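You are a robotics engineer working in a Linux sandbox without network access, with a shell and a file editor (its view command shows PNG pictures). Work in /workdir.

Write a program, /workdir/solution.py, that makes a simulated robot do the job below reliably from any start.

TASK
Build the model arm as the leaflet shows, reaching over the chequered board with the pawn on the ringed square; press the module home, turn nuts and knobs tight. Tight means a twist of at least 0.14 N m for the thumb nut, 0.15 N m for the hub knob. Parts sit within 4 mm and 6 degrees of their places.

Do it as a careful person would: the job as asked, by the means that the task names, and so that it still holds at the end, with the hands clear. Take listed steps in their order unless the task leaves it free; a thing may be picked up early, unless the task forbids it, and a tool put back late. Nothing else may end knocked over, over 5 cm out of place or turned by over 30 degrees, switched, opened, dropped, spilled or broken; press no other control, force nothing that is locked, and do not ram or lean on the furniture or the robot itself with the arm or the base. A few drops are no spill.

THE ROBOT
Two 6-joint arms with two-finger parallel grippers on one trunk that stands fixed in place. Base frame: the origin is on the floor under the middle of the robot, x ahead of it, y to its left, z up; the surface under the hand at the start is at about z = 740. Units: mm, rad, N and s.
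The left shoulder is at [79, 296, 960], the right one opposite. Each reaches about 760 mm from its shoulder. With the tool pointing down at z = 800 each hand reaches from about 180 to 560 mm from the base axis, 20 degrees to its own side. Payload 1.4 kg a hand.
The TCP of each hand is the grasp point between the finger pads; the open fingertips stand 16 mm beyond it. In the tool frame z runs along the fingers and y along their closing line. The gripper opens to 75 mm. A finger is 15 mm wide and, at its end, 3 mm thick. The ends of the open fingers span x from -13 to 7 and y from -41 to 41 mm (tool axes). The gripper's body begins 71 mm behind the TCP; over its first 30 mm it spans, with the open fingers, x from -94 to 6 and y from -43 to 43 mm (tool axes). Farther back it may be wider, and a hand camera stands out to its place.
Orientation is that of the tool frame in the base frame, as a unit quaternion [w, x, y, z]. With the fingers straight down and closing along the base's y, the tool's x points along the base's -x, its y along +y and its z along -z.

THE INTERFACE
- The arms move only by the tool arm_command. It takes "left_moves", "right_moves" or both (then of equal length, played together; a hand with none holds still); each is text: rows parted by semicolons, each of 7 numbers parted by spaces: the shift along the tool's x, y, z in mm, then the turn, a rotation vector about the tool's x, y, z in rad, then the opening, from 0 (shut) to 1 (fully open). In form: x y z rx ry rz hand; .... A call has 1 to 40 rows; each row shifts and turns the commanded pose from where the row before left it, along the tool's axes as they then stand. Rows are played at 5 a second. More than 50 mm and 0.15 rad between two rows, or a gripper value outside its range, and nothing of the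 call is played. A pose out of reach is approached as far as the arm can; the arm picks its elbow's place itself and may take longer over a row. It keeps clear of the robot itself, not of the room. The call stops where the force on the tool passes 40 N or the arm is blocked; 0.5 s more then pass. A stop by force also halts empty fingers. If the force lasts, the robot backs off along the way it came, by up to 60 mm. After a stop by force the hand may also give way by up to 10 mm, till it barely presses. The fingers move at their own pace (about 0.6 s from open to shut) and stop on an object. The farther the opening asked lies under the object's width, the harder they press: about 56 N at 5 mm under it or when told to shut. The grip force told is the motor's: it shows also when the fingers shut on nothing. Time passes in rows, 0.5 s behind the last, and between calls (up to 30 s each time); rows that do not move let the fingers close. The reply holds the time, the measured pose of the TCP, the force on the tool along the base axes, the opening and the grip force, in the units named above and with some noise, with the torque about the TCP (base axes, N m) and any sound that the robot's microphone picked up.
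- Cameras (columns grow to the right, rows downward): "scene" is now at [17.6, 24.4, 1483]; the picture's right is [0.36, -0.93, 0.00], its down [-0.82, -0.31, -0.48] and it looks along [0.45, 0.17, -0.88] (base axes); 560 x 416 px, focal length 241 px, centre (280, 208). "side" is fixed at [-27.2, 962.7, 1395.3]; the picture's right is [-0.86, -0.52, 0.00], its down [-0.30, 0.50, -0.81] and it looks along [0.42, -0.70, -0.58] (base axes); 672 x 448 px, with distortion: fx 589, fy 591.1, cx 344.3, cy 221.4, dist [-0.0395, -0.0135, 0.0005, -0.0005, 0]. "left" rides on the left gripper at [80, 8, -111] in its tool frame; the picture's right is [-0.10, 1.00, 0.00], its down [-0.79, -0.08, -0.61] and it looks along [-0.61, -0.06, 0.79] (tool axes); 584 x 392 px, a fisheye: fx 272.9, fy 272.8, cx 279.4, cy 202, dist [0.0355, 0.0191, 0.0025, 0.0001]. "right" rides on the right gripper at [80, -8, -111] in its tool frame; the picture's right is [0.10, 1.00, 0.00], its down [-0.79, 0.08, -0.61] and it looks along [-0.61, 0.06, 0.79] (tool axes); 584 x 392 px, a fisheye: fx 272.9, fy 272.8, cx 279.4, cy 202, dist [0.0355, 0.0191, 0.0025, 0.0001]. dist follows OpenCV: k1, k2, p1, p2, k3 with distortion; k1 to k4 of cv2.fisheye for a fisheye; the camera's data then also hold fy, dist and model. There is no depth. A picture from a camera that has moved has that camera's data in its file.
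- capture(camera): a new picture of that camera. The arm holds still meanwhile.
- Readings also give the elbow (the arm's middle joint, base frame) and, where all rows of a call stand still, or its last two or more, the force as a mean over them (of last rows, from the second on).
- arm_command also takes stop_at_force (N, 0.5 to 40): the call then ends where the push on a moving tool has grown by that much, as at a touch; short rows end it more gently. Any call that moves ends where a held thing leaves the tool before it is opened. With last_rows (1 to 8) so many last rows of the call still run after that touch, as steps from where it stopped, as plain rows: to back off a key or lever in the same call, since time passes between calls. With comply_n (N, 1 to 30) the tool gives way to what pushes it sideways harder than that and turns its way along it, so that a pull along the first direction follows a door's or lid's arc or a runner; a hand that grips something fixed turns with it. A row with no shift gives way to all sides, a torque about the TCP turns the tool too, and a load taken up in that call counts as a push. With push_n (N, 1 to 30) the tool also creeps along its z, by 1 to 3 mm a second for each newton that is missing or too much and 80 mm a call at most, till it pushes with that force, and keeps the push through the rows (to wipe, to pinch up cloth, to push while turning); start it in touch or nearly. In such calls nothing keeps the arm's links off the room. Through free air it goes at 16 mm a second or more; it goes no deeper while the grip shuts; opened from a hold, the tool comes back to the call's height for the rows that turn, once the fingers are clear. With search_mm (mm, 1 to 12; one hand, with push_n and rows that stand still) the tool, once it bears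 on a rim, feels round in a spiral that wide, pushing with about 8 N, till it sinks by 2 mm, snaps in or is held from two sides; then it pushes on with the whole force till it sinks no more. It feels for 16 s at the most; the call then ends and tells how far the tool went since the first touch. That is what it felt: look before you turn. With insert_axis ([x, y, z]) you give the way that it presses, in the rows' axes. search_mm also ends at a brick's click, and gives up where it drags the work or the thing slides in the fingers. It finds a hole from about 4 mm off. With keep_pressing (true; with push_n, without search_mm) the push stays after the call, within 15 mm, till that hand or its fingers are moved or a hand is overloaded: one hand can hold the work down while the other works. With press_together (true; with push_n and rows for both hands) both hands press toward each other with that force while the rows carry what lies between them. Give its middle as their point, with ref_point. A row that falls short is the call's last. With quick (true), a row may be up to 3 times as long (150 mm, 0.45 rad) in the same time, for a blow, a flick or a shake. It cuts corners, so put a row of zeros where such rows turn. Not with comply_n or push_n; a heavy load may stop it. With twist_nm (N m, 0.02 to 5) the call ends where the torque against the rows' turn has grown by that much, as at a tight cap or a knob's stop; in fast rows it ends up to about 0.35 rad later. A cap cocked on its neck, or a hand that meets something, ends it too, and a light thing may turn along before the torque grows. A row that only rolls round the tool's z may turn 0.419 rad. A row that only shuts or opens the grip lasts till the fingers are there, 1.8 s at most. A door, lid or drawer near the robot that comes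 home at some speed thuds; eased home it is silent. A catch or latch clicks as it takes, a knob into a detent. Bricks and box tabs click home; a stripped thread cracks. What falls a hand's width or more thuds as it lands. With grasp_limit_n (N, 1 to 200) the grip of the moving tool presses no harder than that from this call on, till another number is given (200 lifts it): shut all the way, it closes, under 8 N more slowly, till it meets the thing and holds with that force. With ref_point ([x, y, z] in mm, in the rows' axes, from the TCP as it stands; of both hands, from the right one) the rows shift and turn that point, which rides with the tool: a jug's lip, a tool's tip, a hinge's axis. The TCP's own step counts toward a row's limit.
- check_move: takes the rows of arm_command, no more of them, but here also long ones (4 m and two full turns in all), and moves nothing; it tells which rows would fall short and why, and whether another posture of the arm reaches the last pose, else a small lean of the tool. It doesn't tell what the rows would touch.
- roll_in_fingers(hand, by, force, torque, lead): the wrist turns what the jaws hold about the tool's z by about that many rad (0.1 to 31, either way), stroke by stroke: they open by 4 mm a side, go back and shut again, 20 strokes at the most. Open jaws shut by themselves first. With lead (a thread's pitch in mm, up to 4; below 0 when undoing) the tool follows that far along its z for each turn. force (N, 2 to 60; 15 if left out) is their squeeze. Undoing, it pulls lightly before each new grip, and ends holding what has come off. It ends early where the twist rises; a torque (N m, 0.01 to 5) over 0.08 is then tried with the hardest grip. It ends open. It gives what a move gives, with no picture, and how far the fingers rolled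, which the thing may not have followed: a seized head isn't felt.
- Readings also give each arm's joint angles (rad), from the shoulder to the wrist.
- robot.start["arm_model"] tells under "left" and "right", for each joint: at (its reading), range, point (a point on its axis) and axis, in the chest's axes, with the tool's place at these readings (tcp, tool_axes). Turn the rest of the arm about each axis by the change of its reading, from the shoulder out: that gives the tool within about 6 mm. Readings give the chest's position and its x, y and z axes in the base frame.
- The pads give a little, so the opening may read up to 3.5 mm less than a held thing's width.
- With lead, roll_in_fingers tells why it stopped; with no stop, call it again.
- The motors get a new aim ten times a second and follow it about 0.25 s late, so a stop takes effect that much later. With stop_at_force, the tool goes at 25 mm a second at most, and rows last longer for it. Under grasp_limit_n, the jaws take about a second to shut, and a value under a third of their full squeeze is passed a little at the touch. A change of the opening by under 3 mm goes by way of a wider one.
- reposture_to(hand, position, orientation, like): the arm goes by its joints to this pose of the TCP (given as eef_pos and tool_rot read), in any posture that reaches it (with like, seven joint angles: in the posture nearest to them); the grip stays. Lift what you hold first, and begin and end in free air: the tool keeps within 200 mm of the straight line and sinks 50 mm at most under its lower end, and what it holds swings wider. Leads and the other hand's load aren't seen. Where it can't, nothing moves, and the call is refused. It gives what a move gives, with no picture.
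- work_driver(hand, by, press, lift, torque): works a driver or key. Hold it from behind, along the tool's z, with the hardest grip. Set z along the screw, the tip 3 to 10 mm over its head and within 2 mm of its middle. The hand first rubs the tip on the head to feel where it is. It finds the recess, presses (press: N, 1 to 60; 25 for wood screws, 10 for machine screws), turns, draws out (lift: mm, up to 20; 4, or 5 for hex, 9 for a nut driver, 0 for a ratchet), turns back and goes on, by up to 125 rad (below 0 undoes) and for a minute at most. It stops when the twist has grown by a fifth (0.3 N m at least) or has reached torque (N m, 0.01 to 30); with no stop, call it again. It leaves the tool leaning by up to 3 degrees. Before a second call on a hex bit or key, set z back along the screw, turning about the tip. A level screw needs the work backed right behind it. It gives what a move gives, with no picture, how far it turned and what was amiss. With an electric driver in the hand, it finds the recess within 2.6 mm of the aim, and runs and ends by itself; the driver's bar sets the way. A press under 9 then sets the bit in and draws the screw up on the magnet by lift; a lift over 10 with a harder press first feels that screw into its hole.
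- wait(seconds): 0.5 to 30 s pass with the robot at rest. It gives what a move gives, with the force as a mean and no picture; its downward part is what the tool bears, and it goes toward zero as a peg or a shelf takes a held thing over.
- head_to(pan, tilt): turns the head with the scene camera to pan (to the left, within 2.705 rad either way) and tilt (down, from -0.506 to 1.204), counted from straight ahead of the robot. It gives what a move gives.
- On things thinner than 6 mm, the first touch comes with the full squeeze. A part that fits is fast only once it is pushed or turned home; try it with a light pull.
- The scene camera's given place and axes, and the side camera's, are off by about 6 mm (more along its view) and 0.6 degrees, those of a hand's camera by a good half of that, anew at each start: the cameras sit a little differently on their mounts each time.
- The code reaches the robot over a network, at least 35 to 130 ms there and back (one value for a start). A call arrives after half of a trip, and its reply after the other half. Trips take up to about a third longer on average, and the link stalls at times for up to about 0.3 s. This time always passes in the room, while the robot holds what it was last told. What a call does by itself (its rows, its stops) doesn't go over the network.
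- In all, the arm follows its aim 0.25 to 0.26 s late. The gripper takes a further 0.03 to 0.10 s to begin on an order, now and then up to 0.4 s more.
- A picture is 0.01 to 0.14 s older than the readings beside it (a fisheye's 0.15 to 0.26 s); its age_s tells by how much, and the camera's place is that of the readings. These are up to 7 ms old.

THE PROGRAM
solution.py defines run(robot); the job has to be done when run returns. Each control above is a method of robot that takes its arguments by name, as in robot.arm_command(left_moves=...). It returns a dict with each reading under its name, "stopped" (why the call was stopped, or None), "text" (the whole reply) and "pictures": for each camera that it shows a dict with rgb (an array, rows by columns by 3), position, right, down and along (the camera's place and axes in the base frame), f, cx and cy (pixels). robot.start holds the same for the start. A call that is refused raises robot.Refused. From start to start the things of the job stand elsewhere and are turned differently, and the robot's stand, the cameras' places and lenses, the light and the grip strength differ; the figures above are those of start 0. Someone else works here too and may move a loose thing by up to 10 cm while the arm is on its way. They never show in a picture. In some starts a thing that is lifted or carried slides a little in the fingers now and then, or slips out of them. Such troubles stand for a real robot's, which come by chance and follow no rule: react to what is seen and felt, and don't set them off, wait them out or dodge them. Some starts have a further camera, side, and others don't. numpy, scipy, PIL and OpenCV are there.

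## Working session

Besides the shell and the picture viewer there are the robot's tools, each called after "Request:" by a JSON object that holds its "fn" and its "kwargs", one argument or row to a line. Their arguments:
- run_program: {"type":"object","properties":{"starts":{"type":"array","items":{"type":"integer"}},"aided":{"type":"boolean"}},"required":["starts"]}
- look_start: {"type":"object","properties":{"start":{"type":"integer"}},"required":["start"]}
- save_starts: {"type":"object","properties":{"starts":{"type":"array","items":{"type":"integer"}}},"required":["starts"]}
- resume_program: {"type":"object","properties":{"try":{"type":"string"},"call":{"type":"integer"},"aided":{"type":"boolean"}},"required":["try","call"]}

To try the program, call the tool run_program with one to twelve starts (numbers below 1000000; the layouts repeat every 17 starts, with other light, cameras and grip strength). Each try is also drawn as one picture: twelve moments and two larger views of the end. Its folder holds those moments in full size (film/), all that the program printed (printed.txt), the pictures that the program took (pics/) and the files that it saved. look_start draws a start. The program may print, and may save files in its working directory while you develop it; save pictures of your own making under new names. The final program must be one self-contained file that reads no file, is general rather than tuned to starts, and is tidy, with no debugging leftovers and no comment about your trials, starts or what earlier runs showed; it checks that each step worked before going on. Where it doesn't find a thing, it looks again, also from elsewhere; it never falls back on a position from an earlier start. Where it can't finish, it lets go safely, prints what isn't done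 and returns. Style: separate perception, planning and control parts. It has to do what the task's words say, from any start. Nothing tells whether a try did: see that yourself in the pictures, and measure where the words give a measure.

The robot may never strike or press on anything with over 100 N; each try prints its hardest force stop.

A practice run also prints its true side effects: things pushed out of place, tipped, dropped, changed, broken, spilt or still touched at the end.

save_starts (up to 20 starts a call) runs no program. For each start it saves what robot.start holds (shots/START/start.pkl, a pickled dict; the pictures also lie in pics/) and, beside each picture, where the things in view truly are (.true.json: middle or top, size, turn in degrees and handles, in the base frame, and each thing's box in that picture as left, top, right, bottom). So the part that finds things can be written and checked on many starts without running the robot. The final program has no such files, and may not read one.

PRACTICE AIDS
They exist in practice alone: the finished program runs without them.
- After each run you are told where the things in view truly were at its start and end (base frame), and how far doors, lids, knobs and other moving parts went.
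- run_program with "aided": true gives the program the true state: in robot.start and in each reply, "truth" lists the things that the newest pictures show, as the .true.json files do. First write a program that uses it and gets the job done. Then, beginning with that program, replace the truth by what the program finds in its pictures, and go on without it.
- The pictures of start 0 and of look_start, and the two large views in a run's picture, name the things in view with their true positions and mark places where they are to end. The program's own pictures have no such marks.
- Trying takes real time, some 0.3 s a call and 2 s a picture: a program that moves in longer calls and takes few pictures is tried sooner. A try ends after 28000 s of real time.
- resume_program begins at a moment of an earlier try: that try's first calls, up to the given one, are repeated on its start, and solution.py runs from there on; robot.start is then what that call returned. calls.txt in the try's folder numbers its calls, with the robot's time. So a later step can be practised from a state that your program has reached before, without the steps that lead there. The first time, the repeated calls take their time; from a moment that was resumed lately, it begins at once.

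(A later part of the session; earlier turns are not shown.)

```bash
cd /workdir && cat src/g_planning.py src/f_kinematics.py
```

```text
# =============================================================================
# Planning: grasps, stopovers and paths
# =============================================================================

LEANS = np.array([-33, -24, -12, 0, 8, 16, 24, 32, 37, 41, 45, 50, 53, 56]) * DEG
JAW_GAPS = (10.0, 6.0, 3.5)
HOVER = 12.0
LEAST_MARGIN = 0.04
DETOUR_COST = 1.2
EASY_PICKUP, HARD_PICKUP = 3.2, 4.5
PUSH_GAP, PUSH_COST, MOST_PUSH_PLANS = 3.0, 0.4, 150
LONGEST_STROKE = 200 * DEG
STROKE_GAP = 5.0
PATH_GAP, NARROW_GAP = 16.0, 7.0
CRUISE_HEIGHT = 45.0
JOINT_LEVERS = np.array([500, 450, 350, 250, 200, 120])
FURNITURE = (block(600, 0, 1000, 1800, TABLE_Z - 50, TABLE_Z) + block(40, 0, 246, 868, 798, 862)
             + block(0, 0, 100, 110, 600, 1500) + joined(block(60, y, 130, 130, 860, 1030) for y in (-300, 300)))


@dataclass
class Berth:
    """A pose of a part at rest, and how far it has to rise to come free."""
    pose: np.ndarray
    depth: float = 0.0


@dataclass
class Transfer:
    """One pick and place, with the tool's pose in the part's frame before and after the jaws shut."""
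    cost: float
    side: str
    kind: Kind
    grip: Grip
    approach: np.ndarray
    grasp: np.ndarray
    target: Berth
    pick_opening: float
    release_opening: float


def grasp_of(grip, yaw, lean, roll=0.0):
    """The tool's pose with the end of the fingers over the grip's middle, at the tips' height."""
    axes = rotation((0, 0, yaw)) @ rotation((roll, 0, 0)) @ leaning_axes(lean)
    anchor = axes @ (np.clip(lean / (8 * DEG), -4, 2.5) - 0.5, 0, FINGERTIP)
    lowest = min(axes[2] @ (x, side * (grip.width / 2 + 9), FINGERTIP)
                 for x in (-7, FINGER_FRONT) for side in (-1, 1))
    return make_pose((grip.x - anchor[0], grip.y - anchor[1], grip.tip - lowest), axes)


@cache
def grasps_of(kind):
    """Grips, each with a row of equivalent grasps: as the part is held, and as it is approached."""
    yaws = {"y": (0, 180), "x": (90, 270), "any": range(0, 360, 10)}
    symmetries = inverse(kind.lie) @ [level_pose(yaw=2 * np.pi * turn / kind.turns) for turn in range(kind.turns)]
    grips, *grasps = zip(*(
        (grip, symmetries @ grasp_of(grip, yaw * DEG, lean),
         symmetries @ grasp_of(grip, yaw * DEG + grip.swing, lean, grip.roll))
        for grip in kind.grips for yaw in yaws[grip.across]
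        if yaw - yaws[grip.across][0] < 360 / kind.turns for lean in LEANS))
    return grips, *np.array(grasps)


def widest_opening(kind, grip, grasp):
    """How far the hand can open at a grasp and stay clear of the rest of the part."""
    widest = 0
    for jaw_gap in sorted(JAW_GAPS):
        if kind.resting.gap(hand_hull(grip.width + 2 * jaw_gap), raised(kind.lie @ grasp, 2), 2) < 1.5:
            return widest
        widest = grip.width + 2 * jaw_gap
    return FULL_OPENING


def headroom(kind, grip, berth):
    """How far the hand rises at a berth to be clear of it, with the part or without."""
    return max(berth.depth, kind.resting.height - grip.tip) + HOVER


def reach_cost(reach, tools, rise):
    """How awkward tool poses are for an arm that also has to rise from them."""
    margin = np.minimum(*(reach.margin(tools + np.multiply.outer(height, level_pose(z=1) - np.eye(4)))
                          for height in (-6, rise)))
    lean = np.arccos(np.clip(-tools[..., 2, 2], -1, 1))
    cost = 0.8 * np.maximum(1 - margin / 0.16, 0) + (lean / (38 * DEG)) ** 2
    return np.where(margin > LEAST_MARGIN, cost, np.inf)


def free_spots(kind, things, table, turns):
    """Berths on the table, well clear of the things, before each arm and between the two."""
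    blocked = (footprint(things) | (table == 0)).astype(np.float32)
    half = int((kind.resting.radius + 30) / CELL)
    centred = level_pose(*-kind.resting.middle[:2])
    for yaw in np.arange(0, 359 / turns, 30) * DEG if kind is not MODEL_GRIPPER else ():
        turn = level_pose(yaw=yaw) @ centred
        cells = footprint(kind.resting.at(turn), -CELL * half, (2 * half + 1,) * 2)
        room = cv2.dilate(cells, round_kernel(18)).astype(np.float32)
        spots = MAP_CORNER + CELL * np.argwhere(cv2.filter2D(blocked, -1, room) < 0.5)
        anchors = (300, 0), (400, 0), (380, 280), (380, -280)
        for index in {norm(spots - anchor).argmin() for anchor in anchors if len(spots)}:
            yield Berth(level_pose(*spots[index], TABLE_Z) @ turn @ kind.lie)


def nearest_turn(kind, seat, pose):
    """The turn that leaves a part looking the same on its seat, and brings it nearest to a pose."""
    pitch = 2 * np.pi / kind.turns
    return level_pose(yaw=pitch * round(yaw_of(inverse(seat) @ pose) / pitch))


@cache
def pushing_hands():
    """Axes of a shut hand that leans about along x, each with points of the fingers below a bar's top."""
    tip, section = ([(x, side * outer, z) for x in (FINGER_FRONT, back) for side in (-1, 1)]
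                    for z, back, _, outer in FINGER_SECTIONS[:2])
    axes = np.array([rotation(UP * yaw * DEG) @ leaning_axes(lean * DEG) @ rotation(UP * roll * DEG)
                     for lean in range(12, 58, 3) for yaw in range(-32, 33, 8) for roll in range(-90, 91, 15)])
    points = np.linspace(tip, section, 16).reshape(-1, 3) @ axes.transpose(0, 2, 1)
    low = points[..., 2:] < points[..., 2:].min(1, keepdims=True) + BAR_HEIGHT - 1
    return axes, np.where(low, points, np.nan)


def pushes(kind, pose):
    """Pushes on a bar's ends and beside them: the spot, the way that it goes, and the bar's pose after it.

    A push away from the robot turns the bar; in any other the leaning fingers keep it from turning.
    """
    corners, across = kind.shape.solids[0], np.eye(3)["xy".index(kind.grips[0].across)]
    middle, half, along = corners.mean(0) * (1, 1, 0) + UP, np.ptp(corners, axis=0) / 2, np.cross(across, UP)
    for end, length in itertools.product((along, -along), (36, 18)):
        shift = pose[:3, :3] @ end * -2 * length
        yield transform(pose, middle + half * end), shift, shifted(pose, shift)
        for face in (across, -across):
            spot, shift = transform(pose, middle + half * (0.7 * end + face)), pose[:3, :3] @ face * -length
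            turn = np.cross(face, end) * np.arctan2(length, 1.4 * norm(half * end))
            pivot = transform(pose, middle - 0.7 * half * end)
            yield spot, shift, turned(pose, turn, pivot) if shift @ spot > 0 else shifted(pose, shift)


class Planner:
    """Plans for one part, among the things that stand round it; it shuns grips that were tried again."""

    def __init__(self, reaches, obstacles, tried=()):
        self.reaches, self.things, self.tried = reaches, obstacles, tried
        self.obstacles = obstacles + FURNITURE
        self._openings = {}

    def opening_at(self, tool, width, widest):
        """The cost of the tightness round a grip, and how far the hand can open there."""
        key = width, widest, *np.rint(tool[:3].ravel() * 50)
        if key not in self._openings:
            best = np.inf, None
            for cost, jaw_gap in zip((0, 0.1, 0.4), JAW_GAPS):
                opening = width + 2 * jaw_gap
                if cost >= best[0] or opening > widest:
                    continue
                gap = self.obstacles.gap(hand_hull(opening), raised(tool, 3), 4)
                if gap > 1.5 and self.obstacles.gap(hand_hull(opening), raised(tool, 35), 2) > 1.5:
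                    best = min(best, (cost + 0.3 * (4 - gap), opening))
            self._openings[key] = best
        return self._openings[key]

    def _best_turn(self, tools, costs, width, widest):
        """Cost, index and opening of the best of some equivalent tool poses."""
        best = np.inf, 0, None
        for index in np.argsort(costs):
            if costs[index] >= best[0]:
                break
            cost, opening = self.opening_at(tools[index], width, widest)
            if costs[index] + cost < best[0]:
                best = costs[index] + cost, index, opening
        return best

    def _options(self, kind, source, target):
        """Every hand and grasp with its least cost and, for both ends, its poses and costs."""
        grips, held, approached = grasps_of(kind)
        for side, reach in self.reaches.items():
            ends = []
            for berth, grasps, weight in ((source, approached, 0.6),
                                          (target, held, 1.0) if target else (source, approached, 1.0)):
                rise = np.array([[headroom(kind, grip, berth)] for grip in grips])
                ends += berth.pose @ grasps, weight * reach_cost(reach, berth.pose @ grasps, rise)
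            least = ends[1].min(1) + ends[3].min(1)
            for i in np.flatnonzero(least < np.inf):
                yield least[i] + self.grip_cost(side, grips[i]), side, grips[i], held[i], *(end[i] for end in ends)

    def grip_cost(self, side, grip):
        return grip.cost + 0.7 * max(self.tried.count((side, grip)) - 1, 0)

    def transfer(self, kind, source, target, limit=np.inf):
        """The best way, if any costs less than the limit, to take a part from one berth to another.

        With no target, it is the best way to pick the part up.
        """
        best = None
        options = sorted(self._options(kind, source, target), key=lambda option: option[0])
        for least, side, grip, held, picks, pick_costs, places, place_costs in options:
            if least >= limit:
                break
            span = (grip.width + 18 * abs(np.sin(grip.swing))) / np.cos(grip.swing)
            widest = widest_opening(kind, grip, held[0])
            pick_cost, i, pick_opening = self._best_turn(picks, pick_costs, round(span), widest)
            swung = picks[i] @ inverse(held[i])
            if pick_cost >= limit or grip.swing and self.things.gap(kind.shape, swung, 3) < 3:
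                continue
            place_cost, j, release_opening = self._best_turn(places, place_costs, grip.width, widest)
            if pick_cost + place_cost + self.grip_cost(side, grip) < limit:
                limit = pick_cost + place_cost + self.grip_cost(side, grip)
                best = Transfer(limit, side, kind, grip, inverse(source.pose) @ picks[i], held[i],
                                Berth(places[j] @ inverse(held[i]), (target or source).depth),
                                pick_opening, min(release_opening, grip.width + 12))
        return best

    def is_tight(self, pickup, source):
        """Whether a pickup needs the jaws askew, or leaves the hand little room to draw back."""
        tool = source.pose @ pickup.approach
        back = UP - self.reaches[pickup.side].arm.outward(tool[:3, 3])
        return pickup.grip.askew or self.things.gap(hand_hull(FULL_OPENING), shifted(tool, 70 * back), 20) < 20

    def route(self, kind, source, target, table):
        """The transfers to the target: one, or two by way of a stopover on the table."""
        direct = self.transfer(kind, source, target)
        limit = direct.cost - DETOUR_COST if direct else np.inf
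        return limit > 0.5 and self.detour(kind, source, target, table, self, limit) or [direct] * bool(direct)

    def detour(self, kind, source, target, table, later, limit=np.inf):
        """The best two transfers by way of a stopover; the planner `later` plans the second."""
        def least_cost(spot):
            return sum(min((option[0] for option in self._options(kind, *leg)), default=np.inf)
                       for leg in ((source, spot), (spot, target)))

        best = []
        spots = [(least_cost(spot), spot) for spot in free_spots(kind, self.things + later.things, table, kind.turns)]
        for least, spot in sorted(spots, key=lambda entry: entry[0]):
            first = least < limit - 0.2 and self.transfer(kind, source, spot, limit)
            second = first and later.transfer(kind, first.target, target, limit - first.cost)
            if second:
                best, limit = [first, second], first.cost + second.cost
        return best

    def righting(self, kind, source, table):
        """The transfers that turn a fallen part back by nearly a quarter turn; it tips the rest itself."""
        axis = unit(rotation_vector(inverse(kind.righted.lie) @ kind.lie))
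        tilted = [(tilt / 10, Berth(kind.shape.grounded(spot.pose @ make_pose(axes=rotation(axis * tilt * DEG)), TABLE_Z)))
                  for spot in free_spots(kind.righted, self.things, table, 1) for tilt in (8, 16)]
        direct = [(cost + leg.cost, leg) for cost, target in tilted if (leg := self.transfer(kind, source, target))]
        if direct:
            return [min(direct, key=lambda entry: entry[0])[1]]
        usable = [(cost + leg.cost, target) for cost, target in tilted if (leg := self.transfer(kind, target, None))]
        detours = (self.detour(kind, source, target, table, self)
                   for _, target in sorted(usable, key=lambda entry: entry[0]))
        return next(filter(None, detours), [])

    def turnabout(self, kind, source, table):
        """The transfer, if any, that leaves a part on the table turned as far as can be."""
        spots = sorted(free_spots(kind, self.things, table, 1), key=lambda spot: np.trace(inverse(source.pose) @ spot.pose))
        return next(filter(None, (self.transfer(kind, source, spot) for spot in spots)), None)

    def first_push(self, kind, pose, limit):
        """The first of some pushes, if any, that bring a bar to a pickup that costs less than the limit."""
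        def cell(pose):
            return *np.rint(pose[:2, 3] / 15), round(yaw_of(pose) / (9 * DEG))

        best, room = None, self.things.gap(kind.shape, pose, 12)
        queue, reached = [(pose, [])], {cell(pose)}
        for start, earlier in queue:
            if limit < EASY_PICKUP + PUSH_COST * len(earlier) or len(queue) > MOST_PUSH_PLANS:
                break
            for spot, shift, end in pushes(kind, start):
                free = cell(end) not in reached and self.things.gap(kind.shape, end, room) >= room
                if push := free and self._push(spot, shift):
                    reached.add(cell(end))
                    queue.append((end, earlier + [push]))
                    effort = PUSH_COST * (len(earlier) + 1)
                    if pickup := self.transfer(kind, Berth(end), None, limit - effort):
                        best, limit = (earlier + [push])[0], pickup.cost + effort
                        log('  pushes', len(earlier) + 1, limit, len(queue), end[:2, 3], yaw_of(end) / DEG)  #DEV
        return best

    def _push(self, spot, shift):
        """A hand, if any, and its poses to push with shut fingers from a spot along a shift."""
        way = unit(shift)
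        spots = np.linspace(spot - PUSH_GAP * way, spot + shift + PUSH_GAP * way, int(norm(shift) / 20) + 2)
        for side, reach in sorted(self.reaches.items(), key=lambda entry: entry[1].arm.radius_of(spot)):
            tools = [None]
            for point in spots:
                tools.append(self._fingers_at(reach, point, way, tools[-1]))
                if tools[-1] is None:
                    break
            else:
                return side, tools[1:]
        return None

    def _fingers_at(self, reach, point, way, like):
        """The best pose, if any, that has shut fingers with their foremost edge, as they go this way, at a point."""
        axes, points = pushing_hands()
        frame = level_pose(*point, np.arctan2(*reach.arm.outward(point)[1::-1]))
        foremost = points[range(len(axes)), np.nanargmax(points @ (way @ frame[:3, :3]), 1)]
        tools = np.tile(np.eye(4), (len(axes), 1, 1))
        tools[:, :3] = np.dstack([axes, -np.c_[foremost[:, :2], np.nanmin(points[..., 2], 1)]])
        tools = frame @ tools
        costs = reach_cost(reach, tools, HOVER)
        if like is not None:
            change = norm(norm((tools - like)[:, :3, :3]))
            costs += np.where(change < 0.45, change, np.inf)
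        return next((tools[i] for i in costs.argsort() if costs[i] < np.inf
                     and self.obstacles.gap(hand_hull(0, room=0), raised(tools[i], 1), 1) >= 1), None)

    def resting_place(self, kind, side, grasp, width, table):
        """The best spot on the table for a part that a hand holds by this grasp, or None."""
        def cost(spot):
            tool = spot.pose @ grasp
            return (reach_cost(self.reaches[side], tool, kind.shape.height + HOVER)
                    + self.opening_at(tool, width, FULL_OPENING)[0])

        for lie in lies_of(kind):
            spot = min(free_spots(lie, self.things, table, 1), key=cost, default=None)
            if spot and cost(spot) < np.inf:
                return spot
        return None

    def vantage(self, side, tool, hull, blinds, camera, marks):
        """A tool pose near this one from which its camera sees the marks past the blinds."""
        away = unit(tool[:3, :3] @ camera[:3, 3] * (-1, -1, 0))
        shifts = [away * ahead + np.cross(UP, away) * aside + UP * rise
                  for ahead in (0, 12) for aside in (0, -22, 22) for rise in (0, 10, 20)]

        def worth(shift):
            pose = shifted(tool, shift)
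            if shift.any() and (self.reaches[side].margin(pose) < LEAST_MARGIN
                                or self.obstacles.gap(hull, pose, 8) < 8):
                return -np.inf
            hidden = blinds.hides(transform(inverse(pose), marks), camera[:3, 3], 2.5)
            return -hidden.sum() / (len(marks) + 1) - norm(shift) / 100

        return shifted(tool, max(shifts, key=worth))

    def stroke(self, grip, seat):
        """The hand, its first pose and the angle of the best clockwise stroke on a nut or knob."""
        step, best = 10 * DEG, (0, None, None, 0)
        for lean, (side, reach) in itertools.product(sorted(LEANS, key=abs), self.reaches.items()):
            ease = np.cos(lean) ** 4
            if best[0] >= ease * LONGEST_STROKE:
                break
            tools = np.array([seat @ grasp_of(grip, -yaw, lean) for yaw in np.arange(36) * step])
            free = [cost < np.inf and self.obstacles.gap(hand_hull(grip.width + 2 * STROKE_GAP), tool, 4) > 3
                    for tool, cost in zip(tools, reach_cost(reach, tools, 22))]
            for first in range(len(tools)):
                angle = min((np.argmin(np.r_[np.roll(free, -first), False]) - 1) * step, LONGEST_STROKE)
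                if ease * angle > best[0]:
                    best = ease * angle, side, tools[first], angle
        return best[1:]

    def path(self, side, start, goal, hull, gap):
        """Joint angles to pass between two tool poses with a hull this far from everything, or None."""
        reach = self.reaches[side]
        ends = [(pose[:3, 3], self.obstacles.gap(hull, pose, gap)) for pose in (start, goal)]
        near = norm(goal[:2, 3] - start[:2, 3]) < 50
        lowest = max(start[2, 3], goal[2, 3], TABLE_Z + CRUISE_HEIGHT + hull.height)
        routes = ([lifted(reach, start, lowest + rise, radius), lifted(reach, goal, lowest + rise, radius)]
                  for rise in (10, 40, 70, 100, 140, 190) for radius in (np.inf, 420, 320))
        for vias in itertools.chain([[]] * int(near), routes):
            corners = reach.joints(np.array([start, *vias, goal]))
            if not np.isnan(corners).any() and all(reach.margin(via) > 0 for via in vias):
                if all(self._leg_is_clear(reach, *leg, hull, gap, ends) for leg in itertools.pairwise(corners)):
                    return corners
        return self.path(side, start, goal, hull, NARROW_GAP) if gap > NARROW_GAP else None

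    def _leg_is_clear(self, reach, first, last, hull, gap, ends):
        count = int(norm((last - first) * JOINT_LEVERS) / 18) + 2
        for joints in np.linspace(first, last, count)[1:]:
            tool = reach.forward(joints)
            needed = min(gap, *(room - 2 + 0.12 * norm(tool[:2, 3] - end[:2]) for end, room in ends))
            if self.obstacles.gap(hull, tool, max(needed, 1)) < needed:
                return False
        return True


def lifted(reach, tool, height, radius):
    """A tool pose at this height and within this radius, leaning as little more as need be."""
    out = reach.arm.outward(tool[:3, 3])
    excess = max((tool[:3, 3] - reach.arm.base) @ out - radius, 0)
    tool = shifted(tool, UP * (height - tool[2, 3]) - out * excess)
    poses = [turned(tool, np.cross(out, UP) * lean * DEG, tool[:3, 3])
             for lean in (0, 6, -6, 12, -12, 20, 30, 40, 50, 60, 75)]
    return poses[np.argmax(reach.margin(poses) > LEAST_MARGIN)]
# =============================================================================
# Planning: what an arm can reach
# =============================================================================

MOVING_JOINTS = [0, 1, 3, 4, 5, 6]
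LINK_MASSES = np.array([1.4, 1.0, 0.45, 0.4, 0.7])
STRAIGHT_ELBOW, LEAST_BEND = 0.24, 0.14
STRETCH_WORTH = np.array([1, 1, 0.45, 1, 1, 1])  # an elbow that is nearly straight moves the tool little
TRUE_JOINT_SLACK = np.array([0, 0, 0.12, 0.02, 0, 0.02])  # how much farther the joints truly go
HARMLESS_BEND = 0.3  # an elbow that is bent farther than this when it reads straight stops stretching early
PAST_THE_MIDDLE = 190


class Kinematics:
    """One arm: a turntable, three pitch joints, a sideways wrist joint and a roll joint."""

    def __init__(self, model, chest):
        self.rest = np.array(model["at"])[MOVING_JOINTS]
        self.limits = np.array(model["range"])[MOVING_JOINTS]
        self.limits[2, 0] = max(self.limits[2, 0], STRAIGHT_ELBOW + LEAST_BEND)
        self.points = transform(chest, np.array(model["point"])[MOVING_JOINTS])
        self.axes = unit(np.array(model["axis"])[MOVING_JOINTS]) @ chest[:3, :3].T
        self.tool = chest @ make_pose(model["tcp"], orthonormal(np.transpose(model["tool_axes"])))
        self.base = self.points[0]
        wrist = self.points[5] + self.axes[5] * ((self.points[4] - self.points[5]) @ self.axes[5])
        self.wrist = transform(inverse(self.tool), wrist)
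        self.shoulder = np.array([norm((self.points[1] - self.base)[:2]), self.points[1, 2]])
        self.lengths = norm(np.diff(np.vstack([self.points[1:4], wrist]), axis=0))
        self.rest_angles = self._angles(self.tool)
        self.signs = np.sign([wrap(self._angles(self.forward(self.rest + step)) - self.rest_angles)[i]
                              for i, step in enumerate(0.02 * np.eye(6))])

    def chain(self, joints):
        """A point on each joint's axis, the axes, and the tool's pose."""
        motion, points, axes = np.eye(4), [], []
        for point, axis, angle in zip(self.points, self.axes, joints - self.rest):
            points.append(transform(motion, point))
            axes.append(motion[:3, :3] @ axis)
            motion = turned(motion, axes[-1] * angle, points[-1])
        return np.array(points), np.array(axes), motion @ self.tool

    def forward(self, joints):
        return self.chain(joints)[2]

    def jacobian_and_load(self, joints):
        """The tool's step per rad of each joint, gravity's torque (N m) on each, the tool's pose."""
        points, axes, tool = self.chain(joints)
        middles = np.vstack([(points[1:3] + points[2:4]) / 2, points[4:], points[5] + 30 * tool[:3, 2]])
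        borne = np.triu(np.tile(LINK_MASSES, (6, 1)), -1)
        moments = 9.81e-3 * (borne @ middles - borne.sum(1)[:, None] * points)
        load = moments[:, 0] * axes[:, 1] - moments[:, 1] * axes[:, 0]
        return np.c_[np.cross(axes, tool[:3, 3] - points), axes].T, load, tool

    def _plane(self, poses):
        """The arm's outward direction, the hand's pitch, and the forearm's end as seen from the shoulder."""
        wrist = poses[..., :3, :3] @ self.wrist + poses[..., :3, 3]
        offset = (wrist - self.base) * (1, 1, 0)
        out = unit(offset)
        pitch = np.arctan2(poses[..., 2, 2], (poses[..., :3, 2] * out).sum(-1))
        return (out, pitch, norm(offset) - self.shoulder[0] - self.lengths[2] * np.cos(pitch),
                wrist[..., 2] - self.shoulder[1] - self.lengths[2] * np.sin(pitch))

    def _angles(self, poses):
        """The arm's geometric angles at tool poses; NaN beyond its reach."""
        out, pitch, ahead, above = self._plane(poses)
        aside = np.cross(UP, out)
        finger, closing = poses[..., :3, 2], poses[..., :3, 1]
        swing = np.arcsin((finger * aside).sum(-1).clip(-1, 1))
        roll = np.arctan2((np.cross(aside, closing) * finger).sum(-1), (aside * closing).sum(-1))
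        upper, fore, _ = self.lengths
        cosine = (ahead ** 2 + above ** 2 - upper ** 2 - fore ** 2) / (2 * upper * fore)
        bend = np.where(np.abs(cosine) < 1, np.arccos(np.clip(cosine, -1, 1)), np.nan)
        lift = np.arctan2(above, ahead) + np.arctan2(fore * np.sin(bend), upper + fore * np.cos(bend))
        return np.stack([np.arctan2(out[..., 1], out[..., 0]), lift, bend,
                         pitch - lift + bend, swing, roll], -1)

    def joints(self, poses):
        return self.rest + self.signs * (self._angles(np.asarray(poses)) - self.rest_angles)

    def unstretched(self, pose):
        """A tool pose, drawn toward the shoulder as far as it takes to leave the elbow bent."""
        out, _, ahead, above = self._plane(pose)
        longest = self.lengths[:2].sum() * np.cos(0.6 * LEAST_BEND)
        return shifted(pose, (out * ahead + UP * above) * min(longest / np.hypot(ahead, above) - 1, 0))

    def room(self, joints, slack=0.0):
        """How far the joint nearest to its end is from it."""
        low, high = self.limits.T
        return np.minimum((joints - low + slack) * STRETCH_WORTH, high - joints + slack).min(-1)

    def radius_of(self, point):
        return norm((point - self.base)[:2])

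    def outward(self, point):
        return unit((point - self.base) * (1, 1, 0))

    def pose_at(self, bearing, radius, height, lean):
        """A tool pose by its bearing (degrees, toward the arm's own side) and outward lean."""
        turn = level_pose(*self.base[:2], 0, bearing * DEG * np.sign(self.base[1]))
        return turn @ make_pose((radius, 0, height), leaning_axes(lean * DEG))


class Reach:
    """Kinematics in terms of the tool's true poses and the joints' readings."""

    def __init__(self, arm, offsets, mount, extension):
        self.arm, self.offsets, self.mount, self.extension = arm, offsets, mount, extension

    def joints(self, poses):
        return self.arm.joints(inverse(self.mount) @ poses @ inverse(self.extension)) - self.offsets

    def forward(self, joints):
        return self.mount @ self.arm.forward(joints + self.offsets) @ self.extension

    def margin(self, poses):
        """The room left to the joints, both as they read and as they truly are; negative out of reach."""
        arm, poses = self.arm, np.asarray(poses)
        own_side = poses[..., 1, 3] * np.sign(arm.base[1]) + PAST_THE_MIDDLE
        read, true = self.joints(poses), arm.joints(poses)
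        read_bend, true_bend = read[..., 2] - STRAIGHT_ELBOW, true[..., 2] - STRAIGHT_ELBOW
        lost = np.maximum(true_bend ** 2 - read_bend ** 2 - HARMLESS_BEND ** 2, 0)
        read[..., 2] = STRAIGHT_ELBOW + np.sqrt(np.maximum(read_bend ** 2 - lost, 0))
        rooms = arm.room(read), arm.room(true, TRUE_JOINT_SLACK), own_side / 400
        return np.nan_to_num(np.min(rooms, 0), nan=-1.0)


def leaning_axes(lean):
    """The axes of a tool that has its camera toward -x and points down and, by the lean, along x."""
    return rotation((0, -lean, 0)) @ np.diag([-1.0, 1.0, -1.0])
```

```bash
cd /workdir && cat src/c_kit.py src/c_hand.py src/e_belief.py
```

```text
@dataclass(frozen=True)
class Grip:
    """Two faces to hold a part by: their middle, the line between them and the tips' height.

    For more reach the jaws may come down askew and bring the part round as they
    shut: by `swing` about the vertical and by `roll` about the faces' length.
    """
    x: float
    y: float
    across: str
    width: float
    tip: float
    cost: float = 0.0
    swing: float = 0.0
    roll: float = 0.0

    @property
    def askew(self):
        return bool(self.swing or self.roll)


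@dataclass(eq=False)
class Kind:
    """A kind of part, upright or fallen; `turns` is how often it looks the same in a full turn.

    A fallen part has the pose `lie` in a level frame on the table, in which its grips are
    given. A quarter turn makes it the kind `righted`.
    """
    shape: Shape
    turns: int
    colours: tuple
    grips: tuple = ()
    lie: np.ndarray = field(default_factory=make_pose)
    righted: "Kind" = None

    @cached_property
    def resting(self):
        """The shape in the level frame."""
        return self.shape.at(self.lie)

    def settled(self, pose):
        """The pose at rest on the table that is nearest to this one."""
        frame = pose @ inverse(self.lie)
        return level_pose(*frame[:2, 3], TABLE_Z, yaw_of(frame)) @ self.lie


def bar_grips(across, width, places):
    """Grips across a bar at places along it, of which the first is the best."""
    return tuple(Grip(place * (across == "y"), place * (across == "x"), across, width, 1.2,
                      abs(place - places[0]) / 50 + np.sqrt(abs(swing) / 30) + 0.8 * abs(roll),
                      swing * DEG, roll * 3.3 / (width + 3))
                 for place in places for swing in range(-60, 61, 12) for roll in (0, -1, 1))


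def hub_holes(z):
    return hole(0, 0, z, 5.5) + joined(hole(x, y, z, 4.6) for x, y in four(8.45, 8.45))


# A colour is a range of hue (degrees), of saturation and of brightness, with the table as grey 1.
GREY = ((-180, 360), (0, 0.2), (0.55, 9))
BLACK = ((-180, 360), (0, 0.25), (0, 0.6))
WOOD = ((15, 48), (0.3, 0.75), (0.4, 9))
YELLOW = ((36, 62), (0.4, 1), (0.4, 9))
ORANGE = ((5, 28), (0.5, 1), (0.4, 9))
RED = ((-20, 12), (0.3, 1), (0.3, 9))
PURPLE = ((255, 310), (0.25, 1), (0.2, 9))
BLUE = ((200, 240), (0.3, 1), (0.2, 9))
GREEN = ((120, 170), (0.3, 1), (0.2, 9))

TABLE_Z = 740.0
ROUND = 24
BOARD_TOP = 20.0
SHOULDER_X, SHOULDER_Y, POST_Y = -90.0, 47.0, 33.0
BASEBOARD = Kind(
    box(0, 0, 309.5, 189.4, 2.5, 19.3, 0.5) + chequer(67, -11, 20.1, 18)
    + rectangle(67, -11, 20.1, 157.7, 157.7, outside=1)
    + pocket(SHOULDER_X - 10, SHOULDER_Y, 43.2, 23.2, 2.65, 20, 39.8)
    + pocket(-42, -45.1, 33.7, 59.7, 2.45, 20, 26.5)
    + joined(cylinder(SHOULDER_X, SHOULDER_Y + y, 11.8, 20, 54.9)
             + pin(SHOULDER_X, SHOULDER_Y + y, 5, 54.9, 74) for y in (-POST_Y, POST_Y))
    + joined(cylinder(x - 110.1, y - 53, 7.5, 20, 24.5) + pin(x - 110.1, y - 53, 4.6, 24.5, 31, top=3.2)
             for x, y in four(26, 16)),
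    1, (WOOD, RED))
PAWN = Kind(
    cone(0, 0, 0, 3, 13.6, 13.6) + circle(0, 0, 0.5, 13.6) + cone(0, 0, 4, 14, 10.4, 5.4)
    + cone(0, 0, 14.3, 16, 8.8, 8.8, 0.5) + cone(0, 0, 19, 22.5, 8.6, 8.6)
    + cone(0, 0, 22.5, 25, 8, 4, 0.3) + circle(0, 0, 21.8, 8.4),
    ROUND, (BLACK,), (Grip(0, 0, "y", 9, 10),))
BATTERY = Kind(
    box(0, 0, 32, 58, 0, 18.3) + joined(line((-15, y, 18.3), (15, y, 18.3)) for y in (-11.8, 11.8)),
    2, (YELLOW, BLACK), (Grip(0, 0, "x", 32, 9.5), Grip(0, 0, "y", 58, 9.5, 0.2)))
DRIVER_BOARD = Kind(
    box(0, 0, 62, 42, 0, 1.6, rounding=2) + joined(hole(x, y, 1.6, 4.8) for x, y in four(26, 16))
    + box(8, 0, 15.7, 7.8, 1.6, 7.8) + box(-24.5, 0, 8.9, 17.9, 1.6, 14.8)
    + cylinder(-12, 12, 7.2, 1.6, 13),
    1, (BLUE, GREEN), (Grip(8, 0, "y", 8, 2.5), Grip(-24.5, 0, "y", 18, 5, 0.2),
                       Grip(8, 0, "x", 16, 2.5, 0.3), Grip(-24.5, 0, "x", 9, 5, 0.3)))
MODULE = Kind(
    box(0, 0, 22.4, 14.5, 0, 18) + rectangle(0, 0, 18, 14.3, 10.3, outside=-1),
    2, (RED,), (Grip(0, 0, "y", 15, 7), Grip(0, 0, "x", 22, 7, 0.1)))
SERVO_SHAPE = (
    box(0, 0, 39.9, 20, 0, 35) + box(0, 0, 54, 18.2, 24.5, 26.8) + cylinder(10, 0, 15.6, 35, 43)
    + box(10, 0, 7.8, 7.8, 43, 50.7) + pin(10, 0, 5, 50.7, 72, 2)
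    + joined(circle(x, y, 26.8, 3.1) for x, y in four(23.7, 4.8)))
SERVO_GRIPS = (Grip(0, 0, "y", 20, 23.5), Grip(0, 0, "x", 54, 19, 0.4), Grip(10, 0, "any", 5, 54, 0.9))
SHOULDER_SERVO = Kind(SERVO_SHAPE, 1, (BLACK,), SERVO_GRIPS)
ELBOW_SERVO = Kind(SERVO_SHAPE, 1, (BLUE,), SERVO_GRIPS)
CLAMP_BAR = Kind(
    box(0, 0, 24.7, 87.8, 0, 6.8, rounding=5) + hole(0, 0, 6.8, 17.2)
    + hole(0, -POST_Y, 6.8, 5.75) + hole(0, POST_Y, 6.8, 5.75),
    2, (GREY,), bar_grips("x", 25, (0, -22, 22)))
THUMB_NUT = Kind(cylinder(0, 0, 20.4, 3, 14.2) + hole(0, 0, 14.2, 4.9) + cylinder(0, 0, 12, 0, 3),
                 ROUND, (YELLOW,), (Grip(0, 0, "y", 21, 5),))
HORN = Kind(
    cylinder(0, 0, 33.9, 0, 8.8) + rectangle(0, 0, 8.8, 7.8, 7.8, 3)
    + joined(pin(x, y, 4.1, 8.8, 15.3) for x, y in four(8.48, 8.48)),
    4, (GREY,), (Grip(0, 0, "any", 34, 1.2),))
UPPER_ARM = Kind(
    box(34, 0, 220, 31.2, 0, 7, rounding=4) + pocket(120, 0, 43.1, 23.1, 2.7, 7, 27) + hub_holes(7)
    + cylinder(-58, 0, 29.4, 7, 11.2) + pin(-58, 0, 7.8, 11.2, 47),
    1, (ORANGE,), bar_grips("y", 31, (20, 0, 45, -25, 70)) + (Grip(-58, 0, "any", 8, 15, 1.2),))
HUB_KNOB = Kind(cylinder(0, 0, 25, 0.6, 14.2) + hole(0, 0, 14.2, 5) + block(0, 0, 9, 9, 0, 0.6),
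                ROUND, (BLACK,), (Grip(0, 0, "y", 25, 4),))
COUNTERWEIGHT = Kind(cylinder(0, 0, 30.3, 0, 14.6) + hole(0, 0, 14.6, 8.1),
                     ROUND, (YELLOW,), (Grip(0, 0, "y", 30, 4),))
FOREARM = Kind(
    box(19.4, 0, 162, 29.2, 0, 7.1, rounding=4) + pocket(85, 0, 23.4, 17.5, 2.6, 7.1, 17.6)
    + pocket(-45, 0, 25.8, 14.9, 2, 7.1, 16.4) + hub_holes(7.1),
    1, (GREEN,), bar_grips("y", 29, (15, 0, 50)))
MODEL_GRIPPER = Kind(
    box(0, 0, 27.6, 21.7, 75, 88.1) + box(0, 0, 20, 14.8, 45, 75) + block(0, 0, 20, 14, 0, 45)
    + cylinder(0, 0, 10.9, 88.1, 91.2) + pin(0, 0, 4, 91.2, 102, top=3.4),
    2, (BLACK,), (Grip(0, 0, "y", 22, 78.5), Grip(0, 0, "x", 28, 78.5)))
STAND_SHAPE = box(0, 0, 60, 60, 0, 6.3) + pocket(0, 0, 24.6, 18.6, 7.2, 6.3, 61)
STAND_FLOOR, STAND_DEPTH = 8.0, 53.0
LOADED_STAND = Kind(STAND_SHAPE + MODEL_GRIPPER.shape.at(level_pose(z=STAND_FLOOR)), 2, (WOOD,))
FINGER_SERVO = Kind(
    box(0, 0, 23, 11.9, 0, 22.7) + cylinder(0, 0, 10.9, 22.7, 25.8) + pin(0, 0, 4, 25.8, 37, top=3.4),
    2, (PURPLE,), (Grip(0, 0, "y", 12, 12.5), Grip(0, 0, "x", 23, 12.5, 0.1),
                  Grip(0, 0, "any", 4, 28, 0.9)))
PUSH_ROD = Kind(
    box(0, 0, 142, 12, 0, 6.6, rounding=3) + hole(-65, 0, 6.6, 4.8) + hole(65, 0, 6.6, 4.8),
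    2, (GREY,), bar_grips("y", 12, (0, -25, 25, -50, 50, -64, 64)))

# The quarter turns after which a dropped part may come to rest.
FALLS = {PAWN: (1,), BATTERY: (1,), MODULE: (1, 2), SHOULDER_SERVO: (1, -1), ELBOW_SERVO: (1, -1),
         THUMB_NUT: (1, 2), HUB_KNOB: (1,), COUNTERWEIGHT: (1,), MODEL_GRIPPER: (1,), FINGER_SERVO: (1,)}


def toppled(kind, grip, quarters, righted):
    """The kind of a part that has fallen over about the line between a grip's faces."""
    axis = np.eye(3)["xy".index(grip.across)]
    lie = min((kind.shape.grounded(make_pose(axes=rotation(axis * (90 * quarters + more) * DEG)))
               for more in range(-20, 21)), key=lambda pose: transform(pose, kind.shape.centre_of_mass)[2])
    spots = transform(lie, [UP * (grip.tip + higher) for higher in (3, 6)])
    grips = tuple(Grip(x, y, grip.across, grip.width, max(z - 7, 1.2), 0.2 * index)
                  for index, (x, y, z) in enumerate(spots))
    return Kind(kind.shape, kind.turns if quarters == 2 else 1, kind.colours, grips, lie, righted)


@cache
def lies_of(kind):
    """A kind of part upright, and in each of the ways that it may lie after a fall."""
    lies = [kind]
    for grip, quarters in itertools.product(kind.grips, FALLS.get(kind, ())):
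        if grip.across != "any":
            lies.append(toppled(kind, grip, quarters, lies[-1] if quarters == 2 else kind))
    return lies


def lie_at(kind, pose):
    """The kind, upright or fallen, of a part that has this pose."""
    return min(lies_of(kind), key=lambda lie: tilt_of(pose @ inverse(lie.lie)))


@dataclass(eq=False)
class Step:
    """A part and its seat on an earlier one, which it first meets `entry` above the seat.

    A part that is pressed or screwed home slides down only till `drive` above its seat.
    `hurdle` is how much higher than the entry it has to pass on its way there. A part that
    sits on the pins of others is centred on these.
    """
    name: str
    kind: Kind
    base: str
    seat: np.ndarray
    entry: float
    landmarks: tuple = ()
    drive: float = 0.0
    hurdle: float = 0.0
    pins: tuple = ()


BOARD, STAND = "baseboard", "stand"
SCREWED = (THUMB_NUT, HUB_KNOB)
LINKS = (UPPER_ARM, FOREARM)
BARS, BAR_HEIGHT = (*LINKS, CLAMP_BAR, PUSH_ROD), 6.8
SHOULDER_PARTS = ("clamp bar", "shoulder servo")
ELBOW_PARTS = ("upper arm", "elbow servo")
STEPS = (
    Step("pawn", PAWN, BOARD, level_pose(40, -38, BOARD_TOP), 0),
    Step("battery", BATTERY, BOARD, level_pose(-42, -45, BOARD_TOP), 6.5),
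    Step("driver board", DRIVER_BOARD, BOARD, level_pose(-110, -53, 25), 6),
    Step("module", MODULE, "driver board", level_pose(8, 0, 1.8), 6, ("driver board",), drive=2),
    Step("shoulder servo", SHOULDER_SERVO, BOARD, level_pose(SHOULDER_X - 10, SHOULDER_Y, BOARD_TOP), 20),
    Step("clamp bar", CLAMP_BAR, BOARD, level_pose(SHOULDER_X, SHOULDER_Y, 55.4), 18.6, hurdle=18),
    Step("first thumb nut", THUMB_NUT, BOARD, level_pose(SHOULDER_X, SHOULDER_Y + POST_Y, 62.2), 11.8,
         drive=5.3),
    Step("second thumb nut", THUMB_NUT, BOARD, level_pose(SHOULDER_X, SHOULDER_Y - POST_Y, 62.2), 11.8,
         drive=5.3),
    Step("shoulder horn", HORN, "shoulder servo", level_pose(10, 0, 43.5), 28.5, SHOULDER_PARTS),
    Step("upper arm", UPPER_ARM, "shoulder servo", level_pose(10, 0, 53.1), 18.9,
         (*SHOULDER_PARTS, "shoulder horn"), pins=("shoulder horn",)),
    Step("shoulder knob", HUB_KNOB, "shoulder servo", level_pose(10, 0, 60.2), 11.8,
         ("upper arm", "shoulder servo"), drive=5.3),
    Step("first counterweight", COUNTERWEIGHT, "upper arm", level_pose(-58, 0, 12), 35, ("upper arm",)),
    Step("second counterweight", COUNTERWEIGHT, "upper arm", level_pose(-58, 0, 27), 20, ("upper arm",)),
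    Step("elbow servo", ELBOW_SERVO, "upper arm", level_pose(120, 0, 7), 20, ("upper arm",)),
    Step("elbow horn", HORN, "elbow servo", level_pose(10, 0, 43.5), 28.5, ELBOW_PARTS),
    Step("forearm", FOREARM, "elbow servo", level_pose(10, 0, 53.1, -90 * DEG), 18.9,
         (*ELBOW_PARTS, "elbow horn"), pins=("elbow horn",)),
    Step("elbow knob", HUB_KNOB, "elbow servo", level_pose(10, 0, 60.2), 11.8, ("forearm", *ELBOW_PARTS),
         drive=5.3),
    Step("model gripper", MODEL_GRIPPER, "forearm", level_pose(85, 0, -57.2), 75, ("forearm",)),
    Step("finger servo", FINGER_SERVO, "forearm", level_pose(-45, 0, 7.4), 9, ("forearm",)),
    Step("push rod", PUSH_ROD, "forearm", level_pose(20, 0, 34.2), 10.4,
         ("forearm", "finger servo", "model gripper"), pins=("finger servo", "model gripper")),
)
STEP_OF = {step.name: step for step in STEPS}
STOWING = Step("model gripper", MODEL_GRIPPER, STAND, level_pose(z=STAND_FLOOR), STAND_DEPTH, (STAND,))


def leaflet_pose(thing):
    """The pose on the baseboard that the leaflet shows for a part."""
    return np.eye(4) if thing == BOARD else leaflet_pose(STEP_OF[thing].base) @ STEP_OF[thing].seat


LEAFLET_SHAPE = (box(149, 0, 298, 422, -3, 0, 0) + rectangle(149, 0, 0, 298, 422)).at(
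    make_pose(axes=rotation((0, -64 * DEG, 0))))
# The robot's hand, in its tool frame. A finger's cross-sections are given as z,
# x of the back edge, and y of the inner and outer face beyond half the opening.
FINGER_FRONT = 6.6
FINGER_SECTIONS = ((15.8, -7, 0.3, 3.2), (-8, -29, 0.8, 6.9), (-36, -55, 2, 18.5),
                   (-58, -92, 2.5, 22), (-72, -92, 2.5, 22))
FINGERTIP = 16.0
FULL_OPENING = 75.0


def hand_shape(opening):
    solids = [[(x, side * (opening / 2 + y), z) for z, back, *faces in pair
               for x in (FINGER_FRONT, back) for y in faces]
              for side in (-1, 1) for pair in itertools.pairwise(FINGER_SECTIONS)]
    return Shape(solids) + block(-43, 0, 102, 90, -101, -58)


@cache
def hand_hull(opening, room=5):
    """The hand with its camera and wrist, and some room round its body."""
    camera = Shape([[(x, y, z) for y in (-26, 26)
                     for x, z in ((90, -98), (110, -124), (84, -144), (64, -118))]])
    body = block(-43, 0, 102 + 2 * room, 90 + 2 * room, -105, -58 + 0.6 * room)
    return joined([hand_shape(opening), body, camera,
                   block(30, 0, 100, 36, -140, -114), block(-48, 0, 84, 80, -215, -105)])


def finger_outline(opening):
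    """The edges of the fingers that their own camera sees against the table."""
    segments = (((-4.1, -0.8, 13), (-42.5, 2.2, -22), 1), ((6.6, 3.14, 13), (6.6, 6.17, -4), 2),
                ((6.6, 7.65, -12), (6.6, 19.3, -40), 1), ((6.6, 0.94, 15.3), (6.6, 2.14, 15.3), 6))
    apart = np.array([0, opening / 2, 0])
    return joined(line((start + apart) * (1, side, 1), (end + apart) * (1, side, 1), weight)
                  for side in (-1, 1) for start, end, weight in segments)
# =============================================================================
# Perception: where the hands and the parts are believed to be
# =============================================================================

SIDES = ("left", "right")

# How far an arm's true pose may be from its reading, as standard deviations.
JOINT_OFFSET = np.array([0.5, 0.7, 0.7, 3.0, 2.2, 2.4]) * DEG
JOINT_SAG = np.array([0.01, 0.1, 0.2, 0.8, 0.8, 0.5]) * DEG
JOINT_PLAY = np.array([0.08, 0.03, 0.03, 0.04, 0.06, 0.06]) * DEG
BASE_ERROR = np.r_[14, 7, 8, np.array([0.4, 1.0, 0.5]) * DEG]
LOCAL_ERROR = np.r_[0.6, 0.6, 0.6, np.full(3, 0.11) * DEG]
FLEX_ERROR = np.array([0.04, 0.03])
LENGTH_ERROR = 4.0
ARM_ERRORS = np.r_[JOINT_OFFSET, JOINT_SAG, JOINT_PLAY, BASE_ERROR, FLEX_ERROR, LENGTH_ERROR,
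                   LOCAL_ERROR]
USUAL_FLEX = 0.12  # mm that the links yield, unseen by the motors, to 1 N from below
PLAY_TRAVEL = 0.004
MID_REACH_ERROR = 2.0  # in the middle of its reach an arm reads the tool's place this well
IN_METRES, DAMPING = np.r_[np.full(3, 1e-3), np.ones(3)], 0.01


@dataclass
class Posture:
    """An arm as its motors tell it; `play` is the way (-1 to 1) that each joint went last."""
    pose: np.ndarray
    joints: np.ndarray
    play: np.ndarray
    force: np.ndarray


class Belief:
    """A Kalman filter over the errors of the arms' readings and the poses of things.

    A thing's pose is kept in the base frame or, if it rides on a hand as a
    camera or a held part does, in that hand's tool frame.
    """

    def __init__(self, kinematics):
        self.kinematics = kinematics
        self.postures, self.poses, self.carriers = {}, {}, {}
        self.errors = {side: np.zeros(len(ARM_ERRORS)) for side in SIDES}
        self.rows = {side: np.arange(len(ARM_ERRORS)) + i * len(ARM_ERRORS)
                     for i, side in enumerate(SIDES)}
        self.covariance = np.diag(np.tile(ARM_ERRORS, 2) ** 2)
        self._tools = {}
        for side, arm in kinematics.items():
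            middle = arm.pose_at(0, 370, 930, 0)
            rates = np.zeros((3, len(self.covariance)))
            rates[:, self.rows[side]] = self._true_tool(side, Posture(middle, arm.joints(middle), 0, 0 * UP))[1][:3]
            shared = rates @ self.covariance
            self.covariance -= shared.T @ np.linalg.solve(shared @ rates.T + np.eye(3) * MID_REACH_ERROR ** 2, shared)

    def _joint_rates(self, side, joints, play):
        """How far the joints truly are from their readings, per unit of each error that lies in them."""
        arm = self.kinematics[side]
        jacobian, load, tool = arm.jacobian_and_load(joints)
        weighted = jacobian.T * IN_METRES ** 2
        per_step = np.linalg.solve(weighted @ jacobian + DAMPING ** 2 * np.eye(6), weighted)
        return np.c_[np.eye(6), np.diag(load), np.eye(6) * play, per_step @ step_carrier(tool[:3, 3] - arm.base)]

    def joint_errors(self, side, joints):
        return self._joint_rates(side, joints, 0) @ self.errors[side][:24]

    def _true_tool(self, side, posture):
        """The tool's true pose at a posture, and its step per unit of each of the arm's errors."""
        arm = self.kinematics[side]
        in_joints, others = np.split(self.errors[side], [24])
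        rates = self._joint_rates(side, posture.joints, posture.play)
        jacobian, _, bent = arm.jacobian_and_load(posture.joints + rates @ in_joints)
        tool = bent @ inverse(arm.forward(posture.joints)) @ posture.pose
        shifts = np.c_[posture.force * (1, 1, 0), posture.force * UP, tool[:3, 2]]
        rest = np.c_[np.eye(6, 3) @ shifts, np.eye(6)]
        return stepped(raised(tool, USUAL_FLEX * posture.force[2]), rest @ others), np.c_[jacobian @ rates, rest]

    def _posture_after(self, side, pose, joints, force):
        last = self.postures.get(side, Posture(pose, joints, np.zeros(6), force))
        play = (last.play + (joints - last.joints) / PLAY_TRAVEL).clip(-1, 1)
        return Posture(pose, joints, play, force)

    def arm_moved(self, side, pose, joints, force=np.zeros(3)):
        posture = self._posture_after(side, pose, joints, force)
        step = step_between(self.postures.get(side, posture).pose, pose)
        travel = norm(step[:3]) + 150 * norm(step[3:])
        kept = np.exp(-travel / 200 - 0.03 * min(travel, 1))
        local = self.rows[side][-6:]
        self.errors[side][-6:] *= kept
        self.covariance[local] *= kept
        self.covariance[:, local] *= kept
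        self.covariance[local, local] += (1 - kept ** 2) * LOCAL_ERROR ** 2
        self.postures[side] = posture
        self._tools[side] = self._true_tool(side, posture)

    def tool(self, side, posture=None):
        return (self._true_tool(side, posture) if posture else self._tools[side])[0]

    def reading_for(self, side, tool):
        """The pose that the arm will read when its tool truly has this pose, or is as near to it as can be."""
        arm = self.kinematics[side]
        reading = arm.unstretched(stepped(tool, step_between(self.tool(side), self.postures[side].pose)))
        for _ in range(6):
            joints = arm.joints(reading)
            if np.isnan(joints).any():
                break
            step = step_between(self.tool(side, self._posture_after(side, reading, joints, np.zeros(3))), tool)
            reading = arm.unstretched(stepped(reading, step))
            if norm(step[:3]) < 0.4:
                break
        return reading

    def reach(self, side):
        """The arm's kinematics, corrected by the larger of its errors."""
        arm = self.kinematics[side]
        offset, sag, _, base, _, length, _ = np.split(self.errors[side], [6, 12, 18, 24, 26, 27])
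        return Reach(arm, offset + sag * arm.jacobian_and_load(self.postures[side].joints)[1],
                     shifted(turned(np.eye(4), base[3:], arm.base), base[:3]), level_pose(z=length[0]))

    def pose(self, thing):
        side = self.carriers.get(thing)
        return self.tool(side) @ self.poses[thing] if side else self.poses[thing]

    def _rates(self, thing, point):
        """The step of a thing or a hand, referred to a point, per unit of each state."""
        rates = np.zeros((6, len(self.covariance)))
        if thing in SIDES:
            lever = point - self.tool(thing)[:3, 3]
            rates[:, self.rows[thing]] = step_carrier(lever) @ self._tools[thing][1]
        elif thing is not None:
            side = self.carriers.get(thing)
            axes = self.tool(side)[:3, :3] if side else np.eye(3)
            rates = self._rates(side, point)
            rates[:, self.rows[thing]] = (step_carrier(point - self.pose(thing)[:3, 3])
                                          @ np.kron(np.eye(2), axes))
        return rates

    def put(self, thing, pose, doubt, moves_with=None, carrier=None):
        """Sets a thing's pose in the base frame; it shares the error of `moves_with`."""
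        if thing not in self.rows:
            self.rows[thing] = len(self.covariance) + np.arange(6)
            self.covariance = np.pad(self.covariance, (0, 6))
        frame = self.tool(carrier) if carrier else np.eye(4)
        to_frame = np.kron(np.eye(2), frame[:3, :3].T)
        rates = to_frame @ (self._rates(moves_with, pose[:3, 3]) - self._rates(carrier, pose[:3, 3]))
        rows = self.rows[thing]
        self.covariance[rows] = rates @ self.covariance
        self.covariance[:, rows] = self.covariance @ rates.T
        self.covariance[np.ix_(rows, rows)] += to_frame @ doubt @ to_frame.T
        self.poses[thing], self.carriers[thing] = inverse(frame) @ pose, carrier

    def loosen(self, things, doubt, pivot=None):
        """The things may have moved, as one, by a step with this covariance about a point."""
        pivot = self.pose(things[0])[:3, 3] if pivot is None else pivot
        effect = np.zeros((len(self.covariance), 6))
        for thing in things:
            side = self.carriers.get(thing)
            axes = self.tool(side)[:3, :3] if side else np.eye(3)
            effect[self.rows[thing]] = (np.kron(np.eye(2), axes.T)
                                        @ step_carrier(self.pose(thing)[:3, 3] - pivot))
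        self.covariance += effect @ doubt @ effect.T

    def doubt(self, thing, observer):
        """Covariance of the thing's pose relative to a camera, a hand or another thing."""
        point = self.pose(thing)[:3, 3]
        rates = self._rates(thing, point) - self._rates(observer, point)
        return rates @ self.covariance @ rates.T

    def learn(self, thing, observer, doubt_before, pose, doubt_after):
        """Takes in a better estimate of the thing's pose as the observer finds it."""
        point = self.pose(thing)[:3, 3]
        rates = self._rates(thing, point) - self._rates(observer, point)
        gain = np.linalg.solve(doubt_before, rates @ self.covariance).T
        change = gain @ step_between(self.pose(thing), pose)
        self.covariance -= gain @ (doubt_before - doubt_after) @ gain.T
        self.covariance = (self.covariance + self.covariance.T) / 2
        for key, rows in self.rows.items():
            if key in SIDES:
                self.errors[key] += change[rows]
                self._tools[key] = self._true_tool(key, self.postures[key])
            else:
                self.poses[key] = stepped(self.poses[key], change[rows])

    def measure(self, thing, observer, pose, noise):
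        """Takes in a measurement of the thing's pose relative to the observer."""
        before = self.doubt(thing, observer) + spread(0.01, 0.01)
        gain = before @ np.linalg.inv(before + noise)
        found = stepped(self.pose(thing), gain @ step_between(self.pose(thing), pose))
        self.learn(thing, observer, before, found, before - gain @ before)
```

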